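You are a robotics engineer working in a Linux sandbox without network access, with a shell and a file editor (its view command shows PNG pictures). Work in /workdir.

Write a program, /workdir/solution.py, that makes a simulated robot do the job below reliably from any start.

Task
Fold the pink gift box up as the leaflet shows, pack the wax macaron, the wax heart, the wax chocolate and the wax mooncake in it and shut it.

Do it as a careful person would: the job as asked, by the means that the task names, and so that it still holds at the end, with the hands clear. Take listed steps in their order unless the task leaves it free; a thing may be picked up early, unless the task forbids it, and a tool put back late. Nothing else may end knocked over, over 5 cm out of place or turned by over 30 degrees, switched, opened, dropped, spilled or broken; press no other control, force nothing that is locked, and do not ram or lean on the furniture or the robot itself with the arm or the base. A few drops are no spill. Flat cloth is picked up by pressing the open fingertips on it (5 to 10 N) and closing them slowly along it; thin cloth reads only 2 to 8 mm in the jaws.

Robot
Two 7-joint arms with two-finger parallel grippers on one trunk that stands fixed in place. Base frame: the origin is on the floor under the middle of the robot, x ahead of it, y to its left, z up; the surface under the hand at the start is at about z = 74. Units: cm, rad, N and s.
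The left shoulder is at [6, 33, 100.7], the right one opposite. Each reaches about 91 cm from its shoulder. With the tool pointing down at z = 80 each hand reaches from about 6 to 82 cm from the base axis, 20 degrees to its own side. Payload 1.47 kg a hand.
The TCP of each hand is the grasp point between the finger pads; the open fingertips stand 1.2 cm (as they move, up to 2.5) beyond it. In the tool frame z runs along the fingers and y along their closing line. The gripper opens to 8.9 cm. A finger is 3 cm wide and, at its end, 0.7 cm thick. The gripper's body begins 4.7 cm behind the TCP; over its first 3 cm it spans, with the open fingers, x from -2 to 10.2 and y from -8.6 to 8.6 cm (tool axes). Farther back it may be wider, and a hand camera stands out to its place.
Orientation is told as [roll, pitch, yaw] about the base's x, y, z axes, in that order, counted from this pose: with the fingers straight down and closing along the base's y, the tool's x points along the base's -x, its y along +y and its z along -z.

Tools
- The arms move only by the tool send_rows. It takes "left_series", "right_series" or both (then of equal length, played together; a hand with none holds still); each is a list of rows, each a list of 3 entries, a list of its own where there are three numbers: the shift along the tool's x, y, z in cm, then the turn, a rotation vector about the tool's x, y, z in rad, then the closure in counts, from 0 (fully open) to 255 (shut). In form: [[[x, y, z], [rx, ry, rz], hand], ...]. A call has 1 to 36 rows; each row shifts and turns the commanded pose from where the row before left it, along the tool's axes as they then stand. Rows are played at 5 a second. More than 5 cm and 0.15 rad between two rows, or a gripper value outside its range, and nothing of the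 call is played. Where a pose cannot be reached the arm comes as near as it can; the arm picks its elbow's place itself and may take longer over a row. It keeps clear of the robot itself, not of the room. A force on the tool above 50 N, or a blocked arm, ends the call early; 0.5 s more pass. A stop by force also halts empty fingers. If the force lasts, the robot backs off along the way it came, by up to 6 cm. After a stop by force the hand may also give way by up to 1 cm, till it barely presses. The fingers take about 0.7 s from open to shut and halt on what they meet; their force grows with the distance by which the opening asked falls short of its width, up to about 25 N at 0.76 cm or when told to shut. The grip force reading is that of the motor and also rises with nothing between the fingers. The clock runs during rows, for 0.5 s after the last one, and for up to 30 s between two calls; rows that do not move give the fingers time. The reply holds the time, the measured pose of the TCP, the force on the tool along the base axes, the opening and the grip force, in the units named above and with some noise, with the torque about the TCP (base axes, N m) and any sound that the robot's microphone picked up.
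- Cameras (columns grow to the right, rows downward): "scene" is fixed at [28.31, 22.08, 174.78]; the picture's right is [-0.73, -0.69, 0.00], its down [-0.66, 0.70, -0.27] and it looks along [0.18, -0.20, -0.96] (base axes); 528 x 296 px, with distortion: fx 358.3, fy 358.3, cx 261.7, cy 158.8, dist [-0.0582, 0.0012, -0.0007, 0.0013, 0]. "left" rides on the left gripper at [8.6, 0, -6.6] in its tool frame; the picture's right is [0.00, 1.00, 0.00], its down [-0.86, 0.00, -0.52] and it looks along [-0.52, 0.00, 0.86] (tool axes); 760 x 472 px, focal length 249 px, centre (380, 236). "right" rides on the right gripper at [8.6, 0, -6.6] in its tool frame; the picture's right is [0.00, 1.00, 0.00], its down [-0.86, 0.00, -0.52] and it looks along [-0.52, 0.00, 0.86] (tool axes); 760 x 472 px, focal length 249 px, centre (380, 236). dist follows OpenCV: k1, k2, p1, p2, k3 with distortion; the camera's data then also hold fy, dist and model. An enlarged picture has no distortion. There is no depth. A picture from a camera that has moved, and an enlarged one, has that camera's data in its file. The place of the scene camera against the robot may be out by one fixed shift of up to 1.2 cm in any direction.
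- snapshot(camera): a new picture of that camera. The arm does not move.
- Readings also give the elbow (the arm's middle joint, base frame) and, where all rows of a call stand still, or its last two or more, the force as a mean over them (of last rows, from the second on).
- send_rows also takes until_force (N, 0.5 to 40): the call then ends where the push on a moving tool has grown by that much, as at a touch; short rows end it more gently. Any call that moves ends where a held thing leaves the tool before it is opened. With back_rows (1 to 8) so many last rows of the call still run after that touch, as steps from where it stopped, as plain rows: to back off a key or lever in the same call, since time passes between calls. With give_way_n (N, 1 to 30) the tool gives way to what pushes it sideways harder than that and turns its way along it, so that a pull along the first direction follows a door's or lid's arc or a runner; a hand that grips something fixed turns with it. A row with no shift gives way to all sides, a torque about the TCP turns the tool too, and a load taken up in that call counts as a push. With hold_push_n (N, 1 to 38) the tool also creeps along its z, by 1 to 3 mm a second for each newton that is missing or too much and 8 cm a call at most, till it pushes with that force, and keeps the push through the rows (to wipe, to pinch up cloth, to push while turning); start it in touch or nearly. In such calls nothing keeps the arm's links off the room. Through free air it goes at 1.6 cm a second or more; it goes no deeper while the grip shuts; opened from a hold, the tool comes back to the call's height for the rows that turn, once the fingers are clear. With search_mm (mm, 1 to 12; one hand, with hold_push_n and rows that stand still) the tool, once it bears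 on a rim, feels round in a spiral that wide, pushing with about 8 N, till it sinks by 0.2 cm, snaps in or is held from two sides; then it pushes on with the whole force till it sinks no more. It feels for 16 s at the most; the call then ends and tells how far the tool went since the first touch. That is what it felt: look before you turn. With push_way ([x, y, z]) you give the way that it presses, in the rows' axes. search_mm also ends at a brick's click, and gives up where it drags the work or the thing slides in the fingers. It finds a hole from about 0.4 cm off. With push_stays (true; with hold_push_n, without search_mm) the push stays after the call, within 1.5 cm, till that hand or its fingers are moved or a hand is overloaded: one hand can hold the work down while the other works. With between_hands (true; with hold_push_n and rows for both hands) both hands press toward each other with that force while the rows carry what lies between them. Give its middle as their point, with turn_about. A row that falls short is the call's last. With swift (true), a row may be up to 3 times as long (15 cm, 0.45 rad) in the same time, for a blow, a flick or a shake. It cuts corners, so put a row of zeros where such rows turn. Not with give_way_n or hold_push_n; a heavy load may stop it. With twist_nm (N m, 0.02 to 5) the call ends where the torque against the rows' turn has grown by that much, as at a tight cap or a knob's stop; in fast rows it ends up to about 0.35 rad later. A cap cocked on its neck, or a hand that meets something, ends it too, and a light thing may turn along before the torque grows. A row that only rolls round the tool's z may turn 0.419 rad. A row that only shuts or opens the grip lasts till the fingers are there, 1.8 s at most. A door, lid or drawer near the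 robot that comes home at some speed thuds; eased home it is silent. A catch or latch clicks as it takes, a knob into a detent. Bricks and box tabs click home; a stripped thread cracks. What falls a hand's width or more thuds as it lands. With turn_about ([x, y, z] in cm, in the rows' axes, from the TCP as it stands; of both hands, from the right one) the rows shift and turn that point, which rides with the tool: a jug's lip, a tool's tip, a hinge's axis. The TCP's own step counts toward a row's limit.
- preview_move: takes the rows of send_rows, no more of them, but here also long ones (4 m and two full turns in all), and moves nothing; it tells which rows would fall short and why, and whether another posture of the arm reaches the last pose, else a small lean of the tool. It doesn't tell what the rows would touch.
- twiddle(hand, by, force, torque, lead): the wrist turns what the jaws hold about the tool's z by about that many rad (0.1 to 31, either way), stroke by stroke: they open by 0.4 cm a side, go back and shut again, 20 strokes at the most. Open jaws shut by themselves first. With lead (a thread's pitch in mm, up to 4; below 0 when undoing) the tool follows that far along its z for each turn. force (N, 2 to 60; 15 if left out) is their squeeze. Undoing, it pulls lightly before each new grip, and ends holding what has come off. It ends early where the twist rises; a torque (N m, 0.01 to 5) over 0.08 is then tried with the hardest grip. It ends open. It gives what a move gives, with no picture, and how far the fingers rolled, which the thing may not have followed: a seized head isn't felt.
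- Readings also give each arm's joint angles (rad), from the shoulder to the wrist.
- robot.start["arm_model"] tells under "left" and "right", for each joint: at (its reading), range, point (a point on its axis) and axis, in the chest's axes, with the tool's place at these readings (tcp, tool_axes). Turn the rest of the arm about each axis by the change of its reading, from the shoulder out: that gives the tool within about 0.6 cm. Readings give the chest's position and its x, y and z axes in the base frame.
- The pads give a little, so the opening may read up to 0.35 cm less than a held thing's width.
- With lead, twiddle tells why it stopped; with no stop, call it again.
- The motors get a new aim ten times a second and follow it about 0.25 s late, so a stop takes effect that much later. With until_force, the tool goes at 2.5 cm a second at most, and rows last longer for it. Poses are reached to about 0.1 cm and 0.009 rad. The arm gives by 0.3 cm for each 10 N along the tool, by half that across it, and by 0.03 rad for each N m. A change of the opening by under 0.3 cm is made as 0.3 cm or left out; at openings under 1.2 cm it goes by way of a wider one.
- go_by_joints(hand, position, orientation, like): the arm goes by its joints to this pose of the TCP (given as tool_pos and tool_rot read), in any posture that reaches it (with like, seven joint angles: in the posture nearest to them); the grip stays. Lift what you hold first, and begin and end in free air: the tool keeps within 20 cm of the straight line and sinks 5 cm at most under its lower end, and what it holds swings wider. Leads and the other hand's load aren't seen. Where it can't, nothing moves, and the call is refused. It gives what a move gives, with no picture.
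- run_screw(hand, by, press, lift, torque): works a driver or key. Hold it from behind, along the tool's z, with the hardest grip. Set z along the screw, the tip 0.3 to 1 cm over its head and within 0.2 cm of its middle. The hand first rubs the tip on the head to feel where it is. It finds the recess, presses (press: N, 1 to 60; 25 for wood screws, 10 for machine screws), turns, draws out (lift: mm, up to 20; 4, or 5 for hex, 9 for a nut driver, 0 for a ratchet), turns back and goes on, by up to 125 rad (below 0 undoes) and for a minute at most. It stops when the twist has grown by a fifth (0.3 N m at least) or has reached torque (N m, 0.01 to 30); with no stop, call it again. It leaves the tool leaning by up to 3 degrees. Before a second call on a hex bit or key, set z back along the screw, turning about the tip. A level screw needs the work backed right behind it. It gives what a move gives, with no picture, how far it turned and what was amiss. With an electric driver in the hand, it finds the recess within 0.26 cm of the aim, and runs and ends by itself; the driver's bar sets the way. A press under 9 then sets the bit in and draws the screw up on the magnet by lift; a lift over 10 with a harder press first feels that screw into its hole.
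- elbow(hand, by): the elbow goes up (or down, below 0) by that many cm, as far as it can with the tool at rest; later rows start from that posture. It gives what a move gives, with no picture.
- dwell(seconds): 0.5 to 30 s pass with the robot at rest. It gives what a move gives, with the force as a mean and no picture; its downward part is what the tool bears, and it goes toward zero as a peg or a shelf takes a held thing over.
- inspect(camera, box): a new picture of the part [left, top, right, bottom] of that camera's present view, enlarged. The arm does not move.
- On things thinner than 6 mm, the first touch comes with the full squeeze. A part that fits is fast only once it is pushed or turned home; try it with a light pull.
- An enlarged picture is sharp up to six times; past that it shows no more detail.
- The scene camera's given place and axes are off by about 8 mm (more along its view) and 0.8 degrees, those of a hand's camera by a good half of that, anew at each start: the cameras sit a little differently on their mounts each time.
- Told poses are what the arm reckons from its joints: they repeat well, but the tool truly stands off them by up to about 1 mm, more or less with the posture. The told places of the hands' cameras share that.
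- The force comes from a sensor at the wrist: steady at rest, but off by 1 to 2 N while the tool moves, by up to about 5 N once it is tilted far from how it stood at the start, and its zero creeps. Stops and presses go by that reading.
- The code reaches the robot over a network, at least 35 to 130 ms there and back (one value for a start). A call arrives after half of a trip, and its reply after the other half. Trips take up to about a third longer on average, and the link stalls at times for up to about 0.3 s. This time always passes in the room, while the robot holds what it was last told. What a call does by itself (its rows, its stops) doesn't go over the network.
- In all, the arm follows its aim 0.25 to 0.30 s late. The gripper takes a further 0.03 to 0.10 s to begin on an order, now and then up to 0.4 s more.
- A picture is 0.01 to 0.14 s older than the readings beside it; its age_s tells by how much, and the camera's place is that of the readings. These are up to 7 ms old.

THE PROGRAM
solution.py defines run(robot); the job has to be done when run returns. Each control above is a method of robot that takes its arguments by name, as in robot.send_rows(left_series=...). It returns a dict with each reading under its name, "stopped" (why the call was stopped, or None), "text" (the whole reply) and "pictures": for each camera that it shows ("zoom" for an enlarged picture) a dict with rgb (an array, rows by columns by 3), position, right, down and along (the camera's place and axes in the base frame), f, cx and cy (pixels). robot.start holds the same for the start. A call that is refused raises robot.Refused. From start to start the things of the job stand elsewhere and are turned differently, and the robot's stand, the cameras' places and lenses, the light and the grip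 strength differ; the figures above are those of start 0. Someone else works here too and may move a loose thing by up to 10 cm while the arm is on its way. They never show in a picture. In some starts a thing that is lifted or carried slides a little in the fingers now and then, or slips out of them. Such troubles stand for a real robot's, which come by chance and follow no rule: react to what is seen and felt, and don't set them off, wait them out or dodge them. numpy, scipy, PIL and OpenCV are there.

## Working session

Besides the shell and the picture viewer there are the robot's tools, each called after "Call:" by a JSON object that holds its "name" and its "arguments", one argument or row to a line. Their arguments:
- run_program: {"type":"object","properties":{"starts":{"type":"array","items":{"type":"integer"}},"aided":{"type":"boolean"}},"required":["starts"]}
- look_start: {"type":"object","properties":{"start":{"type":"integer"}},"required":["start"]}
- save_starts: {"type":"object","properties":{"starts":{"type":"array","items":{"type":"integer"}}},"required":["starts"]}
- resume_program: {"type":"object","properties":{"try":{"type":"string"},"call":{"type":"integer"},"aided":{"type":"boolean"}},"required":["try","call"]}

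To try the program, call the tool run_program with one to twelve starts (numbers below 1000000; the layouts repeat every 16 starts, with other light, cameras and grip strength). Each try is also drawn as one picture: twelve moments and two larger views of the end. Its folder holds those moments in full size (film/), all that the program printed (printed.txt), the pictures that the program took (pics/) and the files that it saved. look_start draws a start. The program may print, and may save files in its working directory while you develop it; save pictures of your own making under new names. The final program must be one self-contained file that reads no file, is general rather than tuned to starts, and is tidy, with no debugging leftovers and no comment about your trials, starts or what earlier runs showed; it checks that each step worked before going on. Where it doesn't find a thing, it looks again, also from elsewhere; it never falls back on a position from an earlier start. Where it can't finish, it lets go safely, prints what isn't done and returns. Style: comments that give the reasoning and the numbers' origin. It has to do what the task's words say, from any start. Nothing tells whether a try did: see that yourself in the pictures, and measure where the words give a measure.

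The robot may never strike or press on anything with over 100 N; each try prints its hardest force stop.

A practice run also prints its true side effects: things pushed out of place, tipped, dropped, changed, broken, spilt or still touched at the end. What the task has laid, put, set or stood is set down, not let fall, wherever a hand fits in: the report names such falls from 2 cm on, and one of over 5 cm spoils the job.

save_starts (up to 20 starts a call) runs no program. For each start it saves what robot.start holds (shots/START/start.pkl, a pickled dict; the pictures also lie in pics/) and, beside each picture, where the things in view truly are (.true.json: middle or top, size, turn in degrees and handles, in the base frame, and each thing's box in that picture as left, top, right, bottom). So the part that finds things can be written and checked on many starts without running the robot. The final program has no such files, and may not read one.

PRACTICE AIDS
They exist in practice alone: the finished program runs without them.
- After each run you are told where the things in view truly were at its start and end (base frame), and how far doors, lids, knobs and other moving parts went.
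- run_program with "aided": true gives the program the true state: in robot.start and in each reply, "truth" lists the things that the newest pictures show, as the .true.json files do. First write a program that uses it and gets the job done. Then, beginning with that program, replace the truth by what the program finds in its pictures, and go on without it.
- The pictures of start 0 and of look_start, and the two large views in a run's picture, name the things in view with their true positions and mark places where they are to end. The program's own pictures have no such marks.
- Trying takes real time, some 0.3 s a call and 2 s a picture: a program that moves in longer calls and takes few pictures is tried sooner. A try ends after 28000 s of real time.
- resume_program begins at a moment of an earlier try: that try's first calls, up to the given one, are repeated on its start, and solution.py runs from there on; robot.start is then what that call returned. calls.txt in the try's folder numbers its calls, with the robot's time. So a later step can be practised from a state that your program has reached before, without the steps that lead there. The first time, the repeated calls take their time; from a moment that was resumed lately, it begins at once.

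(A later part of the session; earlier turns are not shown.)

Call:
{"name": "resume_program", "arguments": {
  "try": "030_start2",
  "call": 177,
  "aided": true
}}

```text
start 2: the program ran to its end; ended at 279 s after 24 calls; force stops 0; side effects: sweet box front is still touched; sweet box inner is still touched; picture: runs/059_start2/film.png
truly, at the start (base frame, cm): pink gift box middle [48.9, -6.1, 74.1], turned 177.0 degrees; wax macaron middle [53.3, 21.7, 75.0], turned -23.0 degrees; pink gift box inside top [48.9, -6.3, 74.3], turned 177.0 degrees; wax heart middle [69.8, 13.6, 74.9], turned -86.0 degrees; wax chocolate middle [51.3, -37.0, 74.8], turned 177.0 degrees; wax mooncake middle [69.6, -29.9, 74.9], turned -21.0 degrees; core pin middle [47.0, 30.5, 77.3], turned -90.0 degrees; pink gift box inner wall middle [49.5, 6.3, 74.1], turned to 0.0 degrees (shut 90.0, open 0.0); pink gift box right lid wing middle [39.5, -21.1, 74.1], turned to 0.0 degrees (shut 90.0, open 0.0); pink gift box wall top middle [49.4, 4.1, 74.1], turned to -0.0 degrees (shut 90.0, open 0.0); pink gift box right front ear middle [39.7, 2.4, 74.1], turned to -0.0 degrees (shut 90.0, open 0.0); pink gift box lid middle [48.1, -21.3, 74.1], turned to -0.0 degrees (shut 90.0, open 0.0); pink gift box front wall middle [49.3, 1.8, 74.1], turned to -0.0 degrees (shut 90.0, open 0.0); core pin middle [47.0, 34.5, 77.3], turned -90.0 degrees; pink gift box lid flap middle [47.7, -28.2, 74.1], turned to 0.0 degrees (shut 90.0, open 0.0); pink gift box right back ear middle [38.9, -13.4, 74.1], turned to 0.0 degrees (shut 90.0, open 0.0)
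truly, at the end (base frame, cm): pink gift box middle [53.5, -3.1, 78.7], turned 177.0 degrees; wax macaron middle [53.3, 21.7, 75.0], turned -23.0 degrees; pink gift box inside top [53.4, -3.3, 78.8], turned 177.0 degrees; wax chocolate middle [51.3, -37.0, 74.8], turned 177.0 degrees; wax mooncake middle [69.6, -29.9, 74.9], turned -21.0 degrees; pink gift box left front ear middle [57.8, 2.1, 82.9], turned to 89.1 degrees (shut 90.0, open 0.0); pink gift box inner wall middle [52.5, 1.2, 81.6], turned to 101.8 degrees (shut 90.0, open 0.0); pink gift box wall top middle [52.1, 2.5, 82.9], turned to 45.4 degrees (shut 90.0, open 0.0); pink gift box front wall middle [52.9, 2.8, 80.9], turned to 86.2 degrees (shut 90.0, open 0.0); pink gift box right side middle [45.6, -2.9, 77.6], turned to 87.7 degrees (shut 90.0, open 0.0); pink gift box left side middle [59.9, -3.7, 83.4], turned to 87.7 degrees (shut 90.0, open 0.0); pink gift box right back ear middle [47.4, -9.0, 78.0], turned to 79.0 degrees (shut 90.0, open 0.0); pink gift box left back ear middle [57.7, -9.5, 82.2], turned to 80.4 degrees (shut 90.0, open 0.0); pink gift box back wall middle [53.2, -11.0, 78.1], turned to 2.2 degrees (shut 90.0, open 0.0); pink gift box right lid wing middle [44.9, -18.1, 74.8], turned to 0.3 degrees (shut 90.0, open 0.0); pink gift box lid middle [52.9, -18.3, 78.0], turned to 1.6 degrees (shut 90.0, open 0.0)
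truly, parts that move: pink gift box inner wall turns from 90 (shut) to 0 (open) degrees: 0 at the start, 0 to 122.2 on the way, 101.8 at the end; pink gift box right lid wing turns from 90 (shut) to 0 (open) degrees: 0 at the start, 0 to 0.3 on the way, 0.3 at the end; pink gift box wall top turns from 90 (shut) to 0 (open) degrees: -0 at the start, -0 to 64.3 on the way, 45.4 at the end; pink gift box right front ear turns from 90 (shut) to 0 (open) degrees: -0 at the start, -0 to 90 on the way, 89.1 at the end; pink gift box lid turns from 90 (shut) to 0 (open) degrees: -0 at the start, -0 to 1.6 on the way, 1.6 at the end; pink gift box front wall turns from 90 (shut) to 0 (open) degrees: -0 at the start, -0 to 90.7 on the way, 86.2 at the end; pink gift box lid flap turns from 90 (shut) to 0 (open) degrees: 0 at the start, 0 to 0 on the way, 0 at the end; pink gift box right back ear turns from 90 (shut) to 0 (open) degrees: 0 at the start, 0 to 79.1 on the way, 79 at the end
s w1.03 5.5 RF [ 0.4  0.4 18.9] 1.13 l tip [-2.71 -5.54  0.89] F [1.8 3.1 0.6] [90.7, 56.6, 120.9] [52.6, -4.5, 74.1] 180.0 0
touch r tip [ 5.5  -5.37  4.6 ] F [0.1 0.7 1.2] [] [52.8, -4.1, 74.2] 179.0 0
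t w0.99 4.5 RF [0.1 0.7 1.2] 4.60 l tip [-2.94 -5.85  0.87] F [-0.5 -0.6  0.4] [90.6, 58.7, 119.6] [52.8, -4.1, 74.2] 179.0 0
0 w0.99 4.1 RF [ 1.7 -0.1  4.7] 4.52 l tip [-2.94 -5.85  0.86] F [-0.7 -0.5  0.3] [90.6, 58.8, 119.6] [52.8, -4.1, 74.2] 179.0 0
1 w0.91 7.9 RF [1.6 1.2 8.6] 4.47 l tip [-2.96 -5.87  0.88] F [-0.8 -0.   0.6] [90.6, 61.0, 118.5] [52.8, -4.1, 74.2] 179.0 0
2 w0.91 15.8 RF [ 2.1  2.4 13.6] 4.46 l tip [-2.96 -5.88  0.88] F [-1.2 -0.6  0.3] [90.6, 60.9, 118.5] [52.8, -4.1, 74.2] 179.0 0
3 w0.91 15.3 RF [ 2.2  2.3 18. ] 4.45 l tip [-2.96 -5.88  0.88] F [-1.4 -0.8  0.4] [90.6, 61.0, 118.4] [52.8, -4.1, 74.2] 179.0 0
4 w0.91 15.8 RF [ 3.3  2.8 22.3] 4.44 l tip [-2.96 -5.88  0.88] F [-1.7 -1.1  0.2] [90.6, 61.2, 118.2] [52.8, -4.1, 74.2] 179.0 1
5 w0.91 15.0 RF [ 2.4  2.  24.9] 4.44 l tip [-2.96 -5.89  0.88] F [-2.2 -0.9  0.2] [90.6, 61.3, 118.1] [52.8, -4.1, 74.2] 179.0 0
6 w0.91 15.4 RF [ 2.7  2.2 29.1] 4.41 l tip [-2.97 -5.88  0.88] F [-2.4 -1.1  0.2] [90.5, 61.7, 117.8] [52.8, -4.1, 74.2] 179.0 0
7 w0.91 15.1 RF [ 2.7  3.1 32. ] 4.40 l tip [-2.97 -5.89  0.88] F [-2.6 -1.1  0.3] [90.5, 62.5, 117.1] [52.8, -4.1, 74.2] 179.0 1
8 w0.91 15.3 RF [ 1.2  1.8 32.7] 4.39 l tip [-2.96 -5.89  0.88] F [-2.5 -1.1  0.2] [90.4, 63.8, 115.9] [52.8, -4.1, 74.2] 179.0 0
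up w0.91 15.3 RF [ 0.3 -0.2  0. ] 5.19 l tip [-2.97 -5.88  0.92] F [-0.2 -0.3 -0.1] [90.3, 64.3, 115.4] [52.8, -4.1, 74.2] 179.0 0
[1.299, 0.284, -0.564, 2.374, 0.042, 0.195, 2.285]
up w3.04 1.4 RF [-0.1  1.2  0.5] 5.24 l tip [-3.01 -5.75  6.95] F [-0.1 -1.5 -0.5] [86.2, 45.4, 101.8] [53.5, -3.1, 78.7] 177.0 22
```

```bash
cd /workdir; ls; ls dev; cat dev/mk.sh; cat dev/lib.py
```

```text
__pycache__
dev
pics
runs
shots
solution.py
start0
view
e01.py
e02.py
e03.py
e04.py
e05.py
e06.py
e07.py
e08.py
e09.py
e10.py
e11.py
e12.py
e13.py
e14.py
e15.py
e16.py
e17.py
kin.py
lg.py
lib.py
maps.py
mk.sh
s6.py
s7.py
steps.py
vis.py
#!/bin/sh
cd /workdir; cat dev/lib.py "$@" > solution.py; python3 -m py_compile solution.py
import numpy as np, cv2, json
from scipy.spatial.transform import Rotation as Rot, Slerp
np.set_printoptions(precision=2,suppress=True,linewidth=200)
R0=np.diag([-1.,1,-1])
def rpy2R(a): return Rot.from_euler('xyz',a).as_matrix()@R0
def R2rpy(R): return Rot.from_matrix(R@R0).as_euler('xyz')
def Rz(a): return Rot.from_rotvec([0,0,a]).as_matrix()
def Ry(a): return Rot.from_rotvec([0,a,0]).as_matrix()
def Rx(a): return Rot.from_rotvec([a,0,0]).as_matrix()
def unit(v): v=np.asarray(v,float); return v/np.linalg.norm(v)
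D=np.radians
def rodr(a,t):
    K=np.array([[0,-a[2],a[1]],[a[2],0,-a[0]],[-a[1],a[0],0]]); return np.eye(3)+np.sin(t)*K+(1-np.cos(t))*K@K
class Kin:
    def __init__(s,start,h):
        sg=1 if h=='right' else -1; y=-33*sg; s.sg=sg
        s.pt=np.array([[6,y,100.7],[6,y,100.7],[6,y,130],[11.25,y,130],[3.5,y,164.26],[3.5,y,164.26],[-4.1,y,173.96]])
        s.ax=np.array([[0,0,sg],[0,1,0]]*3+[[0,0,sg]],float); s.tcp=np.array([-4.1,y,188.93]); s.T=np.diag([-1.,-1,1])
        s.rg=np.array([[-3.05,3.05],[-2.02,2.05],[-3.05,3.05],[-.05,3.15],[-3.05,3.05],[-1.65,3.1],[-3.05,3.05]])
    def fk(s,q):
        R=np.eye(3); t=np.zeros(3); P=[];A=[]
        for i in range(7):
            P.append(R@s.pt[i]+t); A.append(R@s.ax[i])
            Q=rodr(s.ax[i],q[i]); t=t+R@(s.pt[i]-Q@s.pt[i]); R=R@Q
        return R@s.tcp+t,R@s.T,np.array(P),np.array(A)
    def ik(s,p,R,q3=0.):
        q=np.array([s.sg*np.arctan2(p[1]-s.pt[0,1],p[0]-6),.3,q3,1.9,0,.95,0]); free=[0,1,3,4,5,6]
        X=s.fk(q)[1]; q[6]=np.arctan2(R[:,0]@X[:,1],R[:,0]@X[:,0])*s.sg
        for _ in range(80):
            x,X,P,A=s.fk(q); e=np.r_[(p-x)/30,Rot.from_matrix(R@X.T).as_rotvec()]
            if np.linalg.norm(e)<1e-3: break
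            J=np.vstack([np.cross(A,x-P).T/30,A.T])[:,free]
            dq=J.T@np.linalg.solve(J@J.T+1e-3*np.eye(6),e); q[free]+=dq*min(1,.2/np.abs(dq).max())
        q[6]=(q[6]+np.pi)%(2*np.pi)-np.pi
        return q
class Bot:
    def __init__(s,robot):
        s.r=robot; s.last=robot.start; s.p={}; s.R={}; s.g={}; s.th={}; s.n=0; s.K={h:Kin(robot.start,h) for h in('left','right')}; s.lf=open('log.jsonl','w')
        for h in('left','right'):
            s.sync(h); s.g[h]=int(np.clip(round(255*(1-s.last[h+'_width']/8.9)),0,255))
        s.note(robot.start)
    def note(s,r):
        s.lf.write(json.dumps({k:v for k,v in r.items() if k not in('pictures','arm_model')},default=str)+'\n'); s.lf.flush()
        if 'clock' in r: s.last=r
        elif 'truth' in r: s.last=dict(s.last,truth=r['truth'])
        for t in r.get('truth',[]) or []:
            s.th[t['name'].replace('pink gift box ','')]=t
        return r
    def pos(s,h): return np.array(s.last[h+'_tool_pos'])
    def rot(s,h): return rpy2R(s.last[h+'_tool_rot'])
    def F(s,h): return np.array(s.last.get(h+'_mean force',s.last[h+'_contact_force']))
    def sync(s,h): s.p[h]=s.pos(h); s.R[h]=s.rot(h)
    def joints(s,h,p,R,**k):
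        k.setdefault('like',np.clip(s.K[h].ik(np.array(p,float),R),-3.05,3.05).tolist())
        r=s.note(s.r.go_by_joints(hand=h,position=list(map(float,p)),orientation=list(map(float,R2rpy(R))),**k))
        s.p[h]=np.array(p,float); s.R[h]=R; return r
    def expand(s,h,wps,step,astep):
        p,R,g=s.p[h],s.R[h],s.g[h]; out=[]
        for w in wps:
            q=p if w[0] is None else np.array(w[0],float); Q=R if len(w)<2 or w[1] is None else w[1]; k=g if len(w)<3 or w[2] is None else w[2]
            rv=Rot.from_matrix(R.T@Q).as_rotvec()
            n=max(1,int(np.ceil(max(np.linalg.norm(q-p)/step,np.linalg.norm(rv)/astep)-1e-6)))
            for i in range(1,n+1): out.append((p+(q-p)*i/n,R@Rot.from_rotvec(rv*i/n).as_matrix(),k))
            p,R,g=q,Q,k
        return out
    def go(s,left=None,right=None,step=3.,astep=.13,**k):
        P={h:s.expand(h,w,step,astep) for h,w in(('left',left),('right',right)) if w}
        n=max(map(len,P.values()))
        for h in P: P[h]+=[P[h][-1]]*(n-len(P[h]))
        for a in range(0,n,36):
            A={}
            for h in P:
                rows=[]
                for q,Q,g in P[h][a:a+36]:
                    rows.append([(s.R[h].T@(q-s.p[h])).tolist(),Rot.from_matrix(s.R[h].T@Q).as_rotvec().tolist(),float(g)])
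                    s.p[h],s.R[h],s.g[h]=q,Q,g
                A[h+'_series']=rows
            r=s.note(s.r.send_rows(**A,**k))
            if r['stopped'] or 'out of reach' in r['text']:
                for h in P: s.sync(h)
                if 'out of reach' in r['text'] or 'blocked' in r['text'] or 'passed its limit' in r['text']: print(r['text']); raise SystemError('stop')
                break
        for l in r['text'].split('\n'):
            if not l.startswith(('left_','right_','clock','chest','left joints','right joints','stops so','hardest')) and 'as much as was asked' not in l: print('   >>',l[:150])
        return r
    def mv(s,h,p=None,R=None,g=None,**k): return s.go(**{h:[(p,R,g)]},**k)
    def snap(s,c,name=None):
        r=s.note(s.r.snapshot(camera=c)); return r['pictures'][c]
    def zoom(s,c,box):
        r=s.note(s.r.inspect(camera=c,box=[int(x) for x in box])); return r['pictures']['zoom']
    def st(s,h,tag=''):
        print(tag,h,'t=%.1f'%s.last['clock'],'p',s.pos(h),'err',s.pos(h)-s.p[h],'F',s.F(h),'w',s.last[h+'_width'],s.last[h+'_finger_force'])
    def ang(s,tag=''):
        b=s.th['pink gift box']
        print(tag,'box',b['centre'],b['yaw'],b['tilt'],{''.join(w[0] for w in t['name'].split()[3:]):t['now'] for t in s.last['truth'] if 'now' in t and abs(t['now'])>0.5})
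def look(z,x):
    z=unit(z); x=np.array(x,float); x=unit(x-z*(x@z)); return np.column_stack([x,np.cross(z,x),z])

def proj(c,P):
    d=np.asarray(P,float)-c['position']; z=d@c['along']
    return np.stack([c['cx']+c['f']*(d@c['right'])/z,c['cy']+c['f']*(d@c['down'])/z],-1)
class Fr:
    def __init__(s,b):
        s.b=b; s.upd()
    def upd(s):
        b=s.b; t=b.th['pink gift box']; s.o=np.array([*t['centre'][:2],74.]); a=[D(t['yaw'])]
        for t in b.last['truth']:
            n=t['name'][14:]; k={'back wall':0,'lid':0,'lid flap':0,'front wall':180,'wall top':180,'inner wall':180,'right side':90,'left side':-90}.get(n)
            if k is not None: a+=[a[0]+(np.arctan2(t['axis'][1],t['axis'][0])+D(k)-a[0]+np.pi)%(2*np.pi)-np.pi]*2
        s.a=np.mean(a); s.R=Rz(s.a)
    def __call__(s,u,v,z): return s.o+s.R@[u,v,z]
    def d(s,u,v,z): return s.R@np.array([u,v,z],float)
    def inv(s,p): return s.R.T@(np.array(p)-s.o)
    def look(s,z,x): return s.R@look(z,x)
def tipz(g): return np.interp(g,[0,64,128,200,255],[1.24,1.94,2.38,2.51,2.43])
class H:
    """one hand, driven by a point on its fingers, in the box frame"""
    def __init__(s,b,h,B): s.b=b; s.h=h; s.B=B; s.off=np.array([0,0,2.43])
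    def tip(s): return s.B.inv(s.b.pos(s.h)+s.b.rot(s.h)@s.off)
    def cmd(s): return s.B.inv(s.b.p[s.h]+s.b.R[s.h]@s.off)
    def F(s): return s.B.R.T@s.b.F(s.h)
    def w(s,p,R=None,g=None):
        R=s.b.R[s.h] if R is None else R
        return (s.B(*p)-R@s.off,R,g)
    def to(s,p,R=None,g=None,**k): return s.b.go(**{s.h:[s.w(p,R,g)]},**k)
    def path(s,ps,**k): return s.b.go(**{s.h:[s.w(p) for p in ps]},**k)
    def by(s,d,**k): return s.to(s.cmd()+d,**k)
    def log(s,t,*parts):
        x=s.b.th['pink gift box']
        print(t,s.h[0],'tip',s.tip(),'F',np.round(s.F(),1),[s.b.th.get(p,{}).get('now') for p in parts],x['centre'],x['yaw'],x['tilt'])
```

```bash
cd /workdir; cat dev/steps.py
```

```text
Z=np.array([0,0,1.])
def setup(robot):
    global b,B,L,Rt
    b=Bot(robot); B=Fr(b); L=H(b,'left',B); Rt=H(b,'right',B)
def tilt(du,dv): return [np.tan(D(-du)),np.tan(D(-dv)),-1]
def still(h,n=3): return b.go(**{h.h:[(None,None,None)]*n})
def hold(h,p,R,g=255,N=20,**k):
    h.off=np.array([0,0,tipz(g)])
    h.to([p[0],p[1],p[2]+1.6],R,g); F0=h.F(); h.to([p[0],p[1],p[2]-1],step=.25,until_force=3)
    for i in range(6):
        F=h.F()-F0
        if abs(F[2]-N)<1.5 and np.hypot(*F[:2])<2: break
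        h.by(np.r_[F[:2]/20,np.clip((F[2]-N)/20,-.5,.5)])
    h.log('hold'); HOLD[:]=h,b.pos(h.h)+b.rot(h.h)@h.off,F0,N
def both(h,ps,side=np.zeros(3),**k):
    """move h; the holder is trimmed to its push and to a side force"""
    o,_,F0,N=HOLD; F=o.F()-F0; d=np.r_[(F-side)[:2]/25,np.clip((F[2]-N)/25,-.3,.3)]
    b.go(**{h.h:ps,o.h:[o.w(o.cmd()+d)]},**k); track()
def wid(g): return 8.89*(1-g/255)
def gof(w): return 255*(1-w/8.89)
def finger(h,R,n,g):
    """drive the hand by the pad corner of the finger on the side n"""
    h.off=np.array([0,np.sign((B.R.T@R[:,1])@n)*wid(g)/2,tipz(g)])
HOLD=[None,None,np.zeros(3),20]
def track():
    h=HOLD[0]; p=b.pos(h.h)+b.rot(h.h)@h.off; B.o=B.o+np.r_[(p-HOLD[1])[:2],0]; HOLD[1]=p
def see(c='right'):
    b.snap(c); B.upd()
    if HOLD[0]: h=HOLD[0]; HOLD[1]=b.pos(h.h)+b.rot(h.h)@h.off
def poke(h,o,n,x,length,name,N=10,top=40,more=()):
    o=np.array([o[0],o[1],0.]); n=np.array([n[0],n[1],0.])
    R=B.look(tilt(*5*n[:2]),x); finger(h,R,n,128)
    P=lambda r,a,dz=0.: o+n*(r*np.cos(D(a)))+Z*(r*np.sin(D(a))+dz)
    h.to(P(length+.6,0,2.5),R,128); F0=h.F(); h.to(P(length+.6,0,-.15),step=.5)
    h.to(P(length-.5,0,-.15),step=.25); ready=False; best=0
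    for i in range(45):
        F=h.F()-F0; t=h.tip()-o; a=np.arctan2(t@Z,t@n); er=n*np.cos(a)+Z*np.sin(a); et=Z*np.cos(a)-n*np.sin(a)
        if ready and F@er<1.5: print('slipped'); break
        best=np.degrees(a)
        if best>top: break
        miss=N*(1 if best<25 else .85)-F@er
        if ready: step=min(.5+.5*(length>10 and best>4),length*(.07 if best<20 else .1))*(miss<2)
        else:
            step=.05*np.clip(F[2]-2,-2,4); ready=miss<1.2 and F[2]<4
        both(h,[h.w(h.cmd()+et*step-er*np.clip(miss/13,-.2,.4))],-n*max(0,min(N,F@n+3)-4))
    h.log('poke %d n%d %.1f %s'%(best,i,F@er,HOLD[0].F()),name,*more)
    R=B.look(tilt(*12*n[:2]),x)
    both(h,[h.w(P(length+.1,best*.9,.1)),h.w(P(length+.7,best*.7,.3)),h.w(P(length+.7,0,1),R),h.w(P(length+.4,0,.2),R)],step=.7); h.log('free',name,*more)
    touched=False
    for i in range(30):
        F=h.F()-F0; t=h.tip()-o; f=F@n
        if t@Z>min(length*.55-1.1,6) or (touched and f<.7): break
        touched|=f>2
        if not touched and t@n<length*.7: break
        k=min(length/4,2.2)
        h.by(Z*(.28*k if touched else 0)-n*(np.clip((.65*N-f)/15+.12*k*touched,0,.5*k))); track()
    h.log('drag',name,*more)
    return P
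def fold_flat(h,o,n,x,length,name,last=168,N=10):
    P=poke(h,o,n,x,length,name,N); n=np.array([n[0],n[1],0.]); Q=lambda r,a,dz=0.: P(r,a,dz)+n*.55
    h.path([P(length,75,-.8),P(length,90,-.8),P(length,60,-.8),P(length+.3,35,-.3),P(length+.3,20,3)],step=.8); track(); h.log('free',name)
    h.off=np.array([0,0,2.43]); h.to(Q(length+.3,20,3),B.look(tilt(0,0),x),255); h.to(Q(length+.2,20,0))
    h.path([Q(length,a,-.7) for a in range(36,91,6)]+[Q(length-.7,a,.15+.15*abs(np.cos(D(a)))) for a in np.linspace(100,last,4)]); h.log('over',name)
    return Q
def side(s,wait=15):
    nm='left side' if s<0 else 'right side'
    see()
    P=fold_flat(Rt,[s*7.65,1],[s,0],[0,1,0],3.95,nm,last=135)
    ears=(nm,nm.split()[0]+' front ear',nm.split()[0]+' back ear')
    for a in (142,149,156):
        Rt.to(P(3.25,a,.28)); Rt.log(a,*ears)
    b.note(b.r.dwell(seconds=wait))
    Rt.path([P(3.2,a,.2) for a in (140,125,110,95,85)]+[P(3.6,75,-.3),P(4.6,60,-.3),P(4.6,60,3)]); Rt.log('rest',*ears)
def ear(h,s,e,last=155,wait=0,z=.65):
    nm=('left' if s<0 else 'right')+(' back' if e>0 else ' front')+' ear'; sd=nm.split()[0]+' side'
    def P(a,r=3.6,z=z,gap=0):
        a=D(a); d=np.array([-s*np.sin(a),e*np.cos(a)]); m=np.array([s*np.cos(a),e*np.sin(a)])
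        k=max(.55*abs(m[0])+1.55*abs(m[1]),1.25*abs(m[0])+.75*abs(m[1]))
        return np.r_[np.array([s*7.65,e*5.6])+r*d+(k+.15+gap)*m,z]
    h.to(P(0,z=7,gap=1.8)); see(h.h); h.to(P(0,gap=1.8))
    h.path([P(a) for a in range(0,91,10)]+[P(a) for a in np.linspace(100,last,5)]); h.log('over',nm,sd)
    if wait: b.note(b.r.dwell(seconds=wait))
    h.path([P(a) for a in np.linspace(last,55,8)]+[P(55,gap=.5),P(55,gap=.5,z=7)]); h.log('rest',nm,sd)
def slide(x,y):
    h=Rt; R=B.look(tilt(0,0),[1,0,0]); h.off=np.array([0,0,tipz(0)])
    b.joints('right',B(0,0,12),R); h.to([0,0,1.5],R,0); h.to([0,0,-.5],step=.25,until_force=3); h.by([0,0,-.4])
    p=b.p['right'].copy(); p[:2]=x,y; b.mv('right',p,R0,step=1); h.by([0,0,8]); see(); h.log('slid'); h.off=np.array([0,0,2.43])
def sides():
    Rh=B.look(tilt(0,-33),[0,-1,0]); Rr=B.look(tilt(0,0),[0,1,0])
    b.joints('right',B(-8,9,20),Rr); b.joints('left',B(2,-5,14),Rh)
    b.go(left=[(None,None,255)],right=[(None,None,255)])
    hold(L,[0,-1,1.1],Rh,press=1.4)
    for s in(-1,1):
        Rt.to([s*13,3,10])
        side(s)
        ear(Rt,s,1)
        Rt.to([0,12,12])
    L.by([0,0,3]); L.to([0,-14,12],B.look(tilt(0,0),[0,-1,0]))
    hold(Rt,[0,2.5,1.1],B.look(tilt(0,36),[0,1,0]),press=1.3)
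    for s in(-1,1):
        ear(L,s,-1)
        L.to([0,-14,12])
    b.snap('left'); b.ang(); b.snap('right'); b.ang()
FW=('front wall','wall top','inner wall','left front ear','left side','right front ear','right side')
def front_up():
    h=L; x=[-1,0,0]; h.to([0,-14,10],B.look(tilt(0,0),x)); see('left')
    P=poke(h,[0,-5.9],[0,-1],x,8.3,'front wall',N=6.5,top=41,more=FW[1:3]); track()
    for aa in ((38,42,46,50),(54,58,62,66),(70,74,78,82,86,90)):
        h.path([P(8.3,a,-1.)+[0,.25*min(1,(90-a)/30),0] for a in aa]); h.log(aa[-1],*FW)
def inner(th,r=3.0):
    a=D(th); k=min(1,th/90); b2=D(90*k)
    return np.array([0,-5.9+.7*np.sin(b2),4.05+.7*np.cos(b2)])+r*np.array([0,np.sin(a),np.cos(a)])+.15*np.array([0,-np.cos(a),np.sin(a)])
def nudge(h,s,wait=3):
    nm='left side' if s<0 else 'right side'
    h.to([s*11,-2,8]); h.to([s*10.5,-2,3]); 
    for u in (8.3,8.05): h.to([s*u,-2,3],step=.5); h.log('nudge',nm)
    b.note(b.r.dwell(seconds=wait)); h.to([s*10.5,-2,3],step=.5); h.to([s*10.5,-2,8]); h.log('rest',nm)
def roll():
    h=L; n=np.array([0,1.,0]); Rf=lambda f:B.look(tilt(0,-f),[-1,0,0]); go=lambda ws,**k:b.go(left=ws,**k)
    t=h.cmd(); finger(h,Rf(15),-n,gof(2.8)); h.to(t,g=gof(2.8))
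    for ths in((10,20,30),(40,50,60)):
        go([h.w(inner(th,2.9)) for th in ths]); h.log(ths[-1],*FW)
    go([h.w(inner(th,2.9)) for th in (45,30,15)]+[h.w([0,-8,7.3]),h.w([0,-13.5,7.3+3])]); h.log('back',*FW)
    w=5.0; finger(h,Rf(48),n,gof(w)); h.to([0,-11,8.5],Rf(48),gof(w)); h.to([0,-10,6.6]); h.to([0,-6,6.8],step=1)
    h.log('open',*FW); b.snap('left')
    for th in(30,45,60,75,90,105,120,135,150,165,180,184):
        c=inner(th,3.0-.3*max(0,th-120)/60); d=c-[0,-6.1,min(2.2,c[2])]; f=np.degrees(np.arctan2(d[2],d[1])); ww=np.linalg.norm(d)
        if th<=60: f=48; ww=w
        finger(h,Rf(f),n,gof(ww)); h.to(c,Rf(f),g=gof(ww)); h.log('%d w%.1f %.2f %.1f'%(th,ww,b.last['left_width'],b.last['left_finger_force']),*FW)
        if th in(60,120): b.snap('left')
    b.snap('left')
def fold_short(h,o,n,x,length,name,last=168,N=12,lean=(0,0),wait=15,shift=0):
    P0=poke(h,o,n,x,length,name,N,top=45); n=np.array([n[0],n[1],0.]); P=P0
    h.path([P(length,a,-.9)-n*.2 for a in (40,50,60,70,80,90)]); h.log('pad',name)
    h.path([P(length,70,-.9),P(length+.3,45,-.7),P(length+.6,35,-.3),P(length+.6,35,2)],step=.8); track(); h.log('free',name)
    if last is None: return h.by([0,0,4])
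    P=lambda r,a,dz=0.:P0(r,a,dz)+[0,shift,0]; Q=lambda r,a,dz=0.: P(r,a,dz)+n*.55
    h.off=np.array([0,0,2.43]); h.to(Q(length+.6,35,2),B.look(tilt(*lean),x),255); h.to(Q(length+.6,35,-1.0))
    h.path([Q(length,a,-.7) for a in range(45,91,9)]+[P(length-.7,a,.15+.15*abs(np.cos(D(a))))+n*.55*np.sin(D(a)) for a in np.linspace(100,last,6)]); h.log('over',name)
    b.note(b.r.dwell(seconds=wait)); h.log('held',name)
    h.path([P(length-.7,a,.3)+n*.6 for a in np.linspace(last,70,7)]+[P(length+1,55),P(length+1,55,4)]); h.log('rest',name)
def wings(last=168):
    Rh=B.look(tilt(0,-28),[0,-1,0]); Rr=B.look(tilt(0,0),[0,1,0])
    Rt.by([-6,0,4]); b.joints('right',B(-5,22,18),Rr); L.to([0,8,12],B.look(tilt(0,0),[-1,0,0])); L.to([0,13.5,8],Rh,255)
    hold(L,[0,14.8,1.1],Rh)
    for s in(-1,1):
        Rt.to([s*12,19,9],Rr); see()
        fold_short(Rt,[s*7.25,15.6],[s,0],[0,1,0],3.12,('left' if s<0 else 'right')+' lid wing',last=last,lean=(0,8),shift=1.2)
        Rt.to([s*9,22,9])
def flap(last=168):
    Rt.to([0,27,9],B.look(tilt(0,0),[-1,0,0])); see()
    fold_short(Rt,[0,20.65],[0,1],[-1,0,0],3.15,'lid flap',last=last,N=13,lean=(0,22))
    b.snap('right'); b.ang()
LID=('back wall','lid','lid flap','left lid wing','right lid wing','left back ear','right back ear')
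def back_up():
    Rh=B.look(tilt(0,-33),[0,-1,0])
    L.by([0,0,1]); L.to([0,12,9]); L.to([-3,-2,8],Rh); hold(L,[-3,-.5,1.1],Rh,N=18)
    h=Rt; h.off=np.array([0,0,2.43]); h.to([7,22,12],B.look(tilt(0,0),[0,1,0])); see()
    def G(bw,lid,up=0):
        R=Rx(D(bw+lid)); Q=Ry(D(-8))@Rx(D(-28))
        p=np.array([7.25,5.9,.15])+Rx(D(bw))@[0,3.9,0]+R@(np.array([-.15,5.5,1.25])+Q@[0,0,up])
        return h.w(p,B.R@R@Q@look([0,0,-1],[0,1,0]))
    b.go(right=[G(0,0,5)[:2]+(gof(2.5),),G(0,0)]); b.go(right=[(None,None,255)]*2); h.log('grip %.2f'%b.last['right_width'],*LID)
    for a in(15,30,45,60): b.go(right=[G(x,-x*.15) for x in(a-10,a-5,a)]); h.log(a,*LID)
    b.go(right=[G(x,-x*.1) for x in(52,44,36,28)]); h.log(28,*LID); b.go(right=[(None,None,gof(2.5))]*2+[G(28,-3,5)]); b.snap('scene'); h.log('free',*LID)
def onlid(bw,lid,r=9.3,gap=0,u=0):
    return np.array([u,5.9,.15])+Rx(D(bw))@[0,3.9,0]+Rx(D(bw+lid))@[0,r,-.15-gap]
def shut():
    Rh=B.look(tilt(0,-28),[0,-1,0]); h=Rt
    h.to([4,22,16]); h.to([0,25,14],B.look(tilt(0,25),[-1,0,0]),255); h.off=np.array([0,0,2.43])
    L.by([0,0,1]); L.to([-1,-2,8]); L.to([2,-5,8],Rh); see('left'); hold(L,[2,-4.0,5.0],Rh,N=20); see('scene')
    h.to([-2,22,5]); h.to([-2,21,4]); 
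    def go(ps,tag): h.path([onlid(*p,gap=.5,u=-2) for p in ps]); b.snap('scene'); h.log(tag,*LID)
    h.path([[-2,19.5,5.5],[-2,17.8,7.7]]); h.log('a',*LID)
    for a in(50,70,90): go([(x,0) for x in(a-10,a-5,a)],a)
    go([(90,10)],'10'); go([(90,18)],'18')
    b.note(b.r.dwell(seconds=15)); h.log('held',*LID)
    for a in(35,50): go([(90,x) for x in(a-10,a-5,a)],a)
    L.by([0,-.5,1]); L.to([2,-12,10])
    for a in(60,66,72,78,84,90): h.to(onlid(90,a,gap=.25,u=-2)); b.snap('left'); h.log(a,*LID)
    for i in range(4): h.by([0,0,-.25]); h.log('press',*LID)
    b.snap('left'); h.by([0,0,5]); b.snap('left'); h.log('free',*LID); b.snap('scene'); h.log('free',*LID)
```

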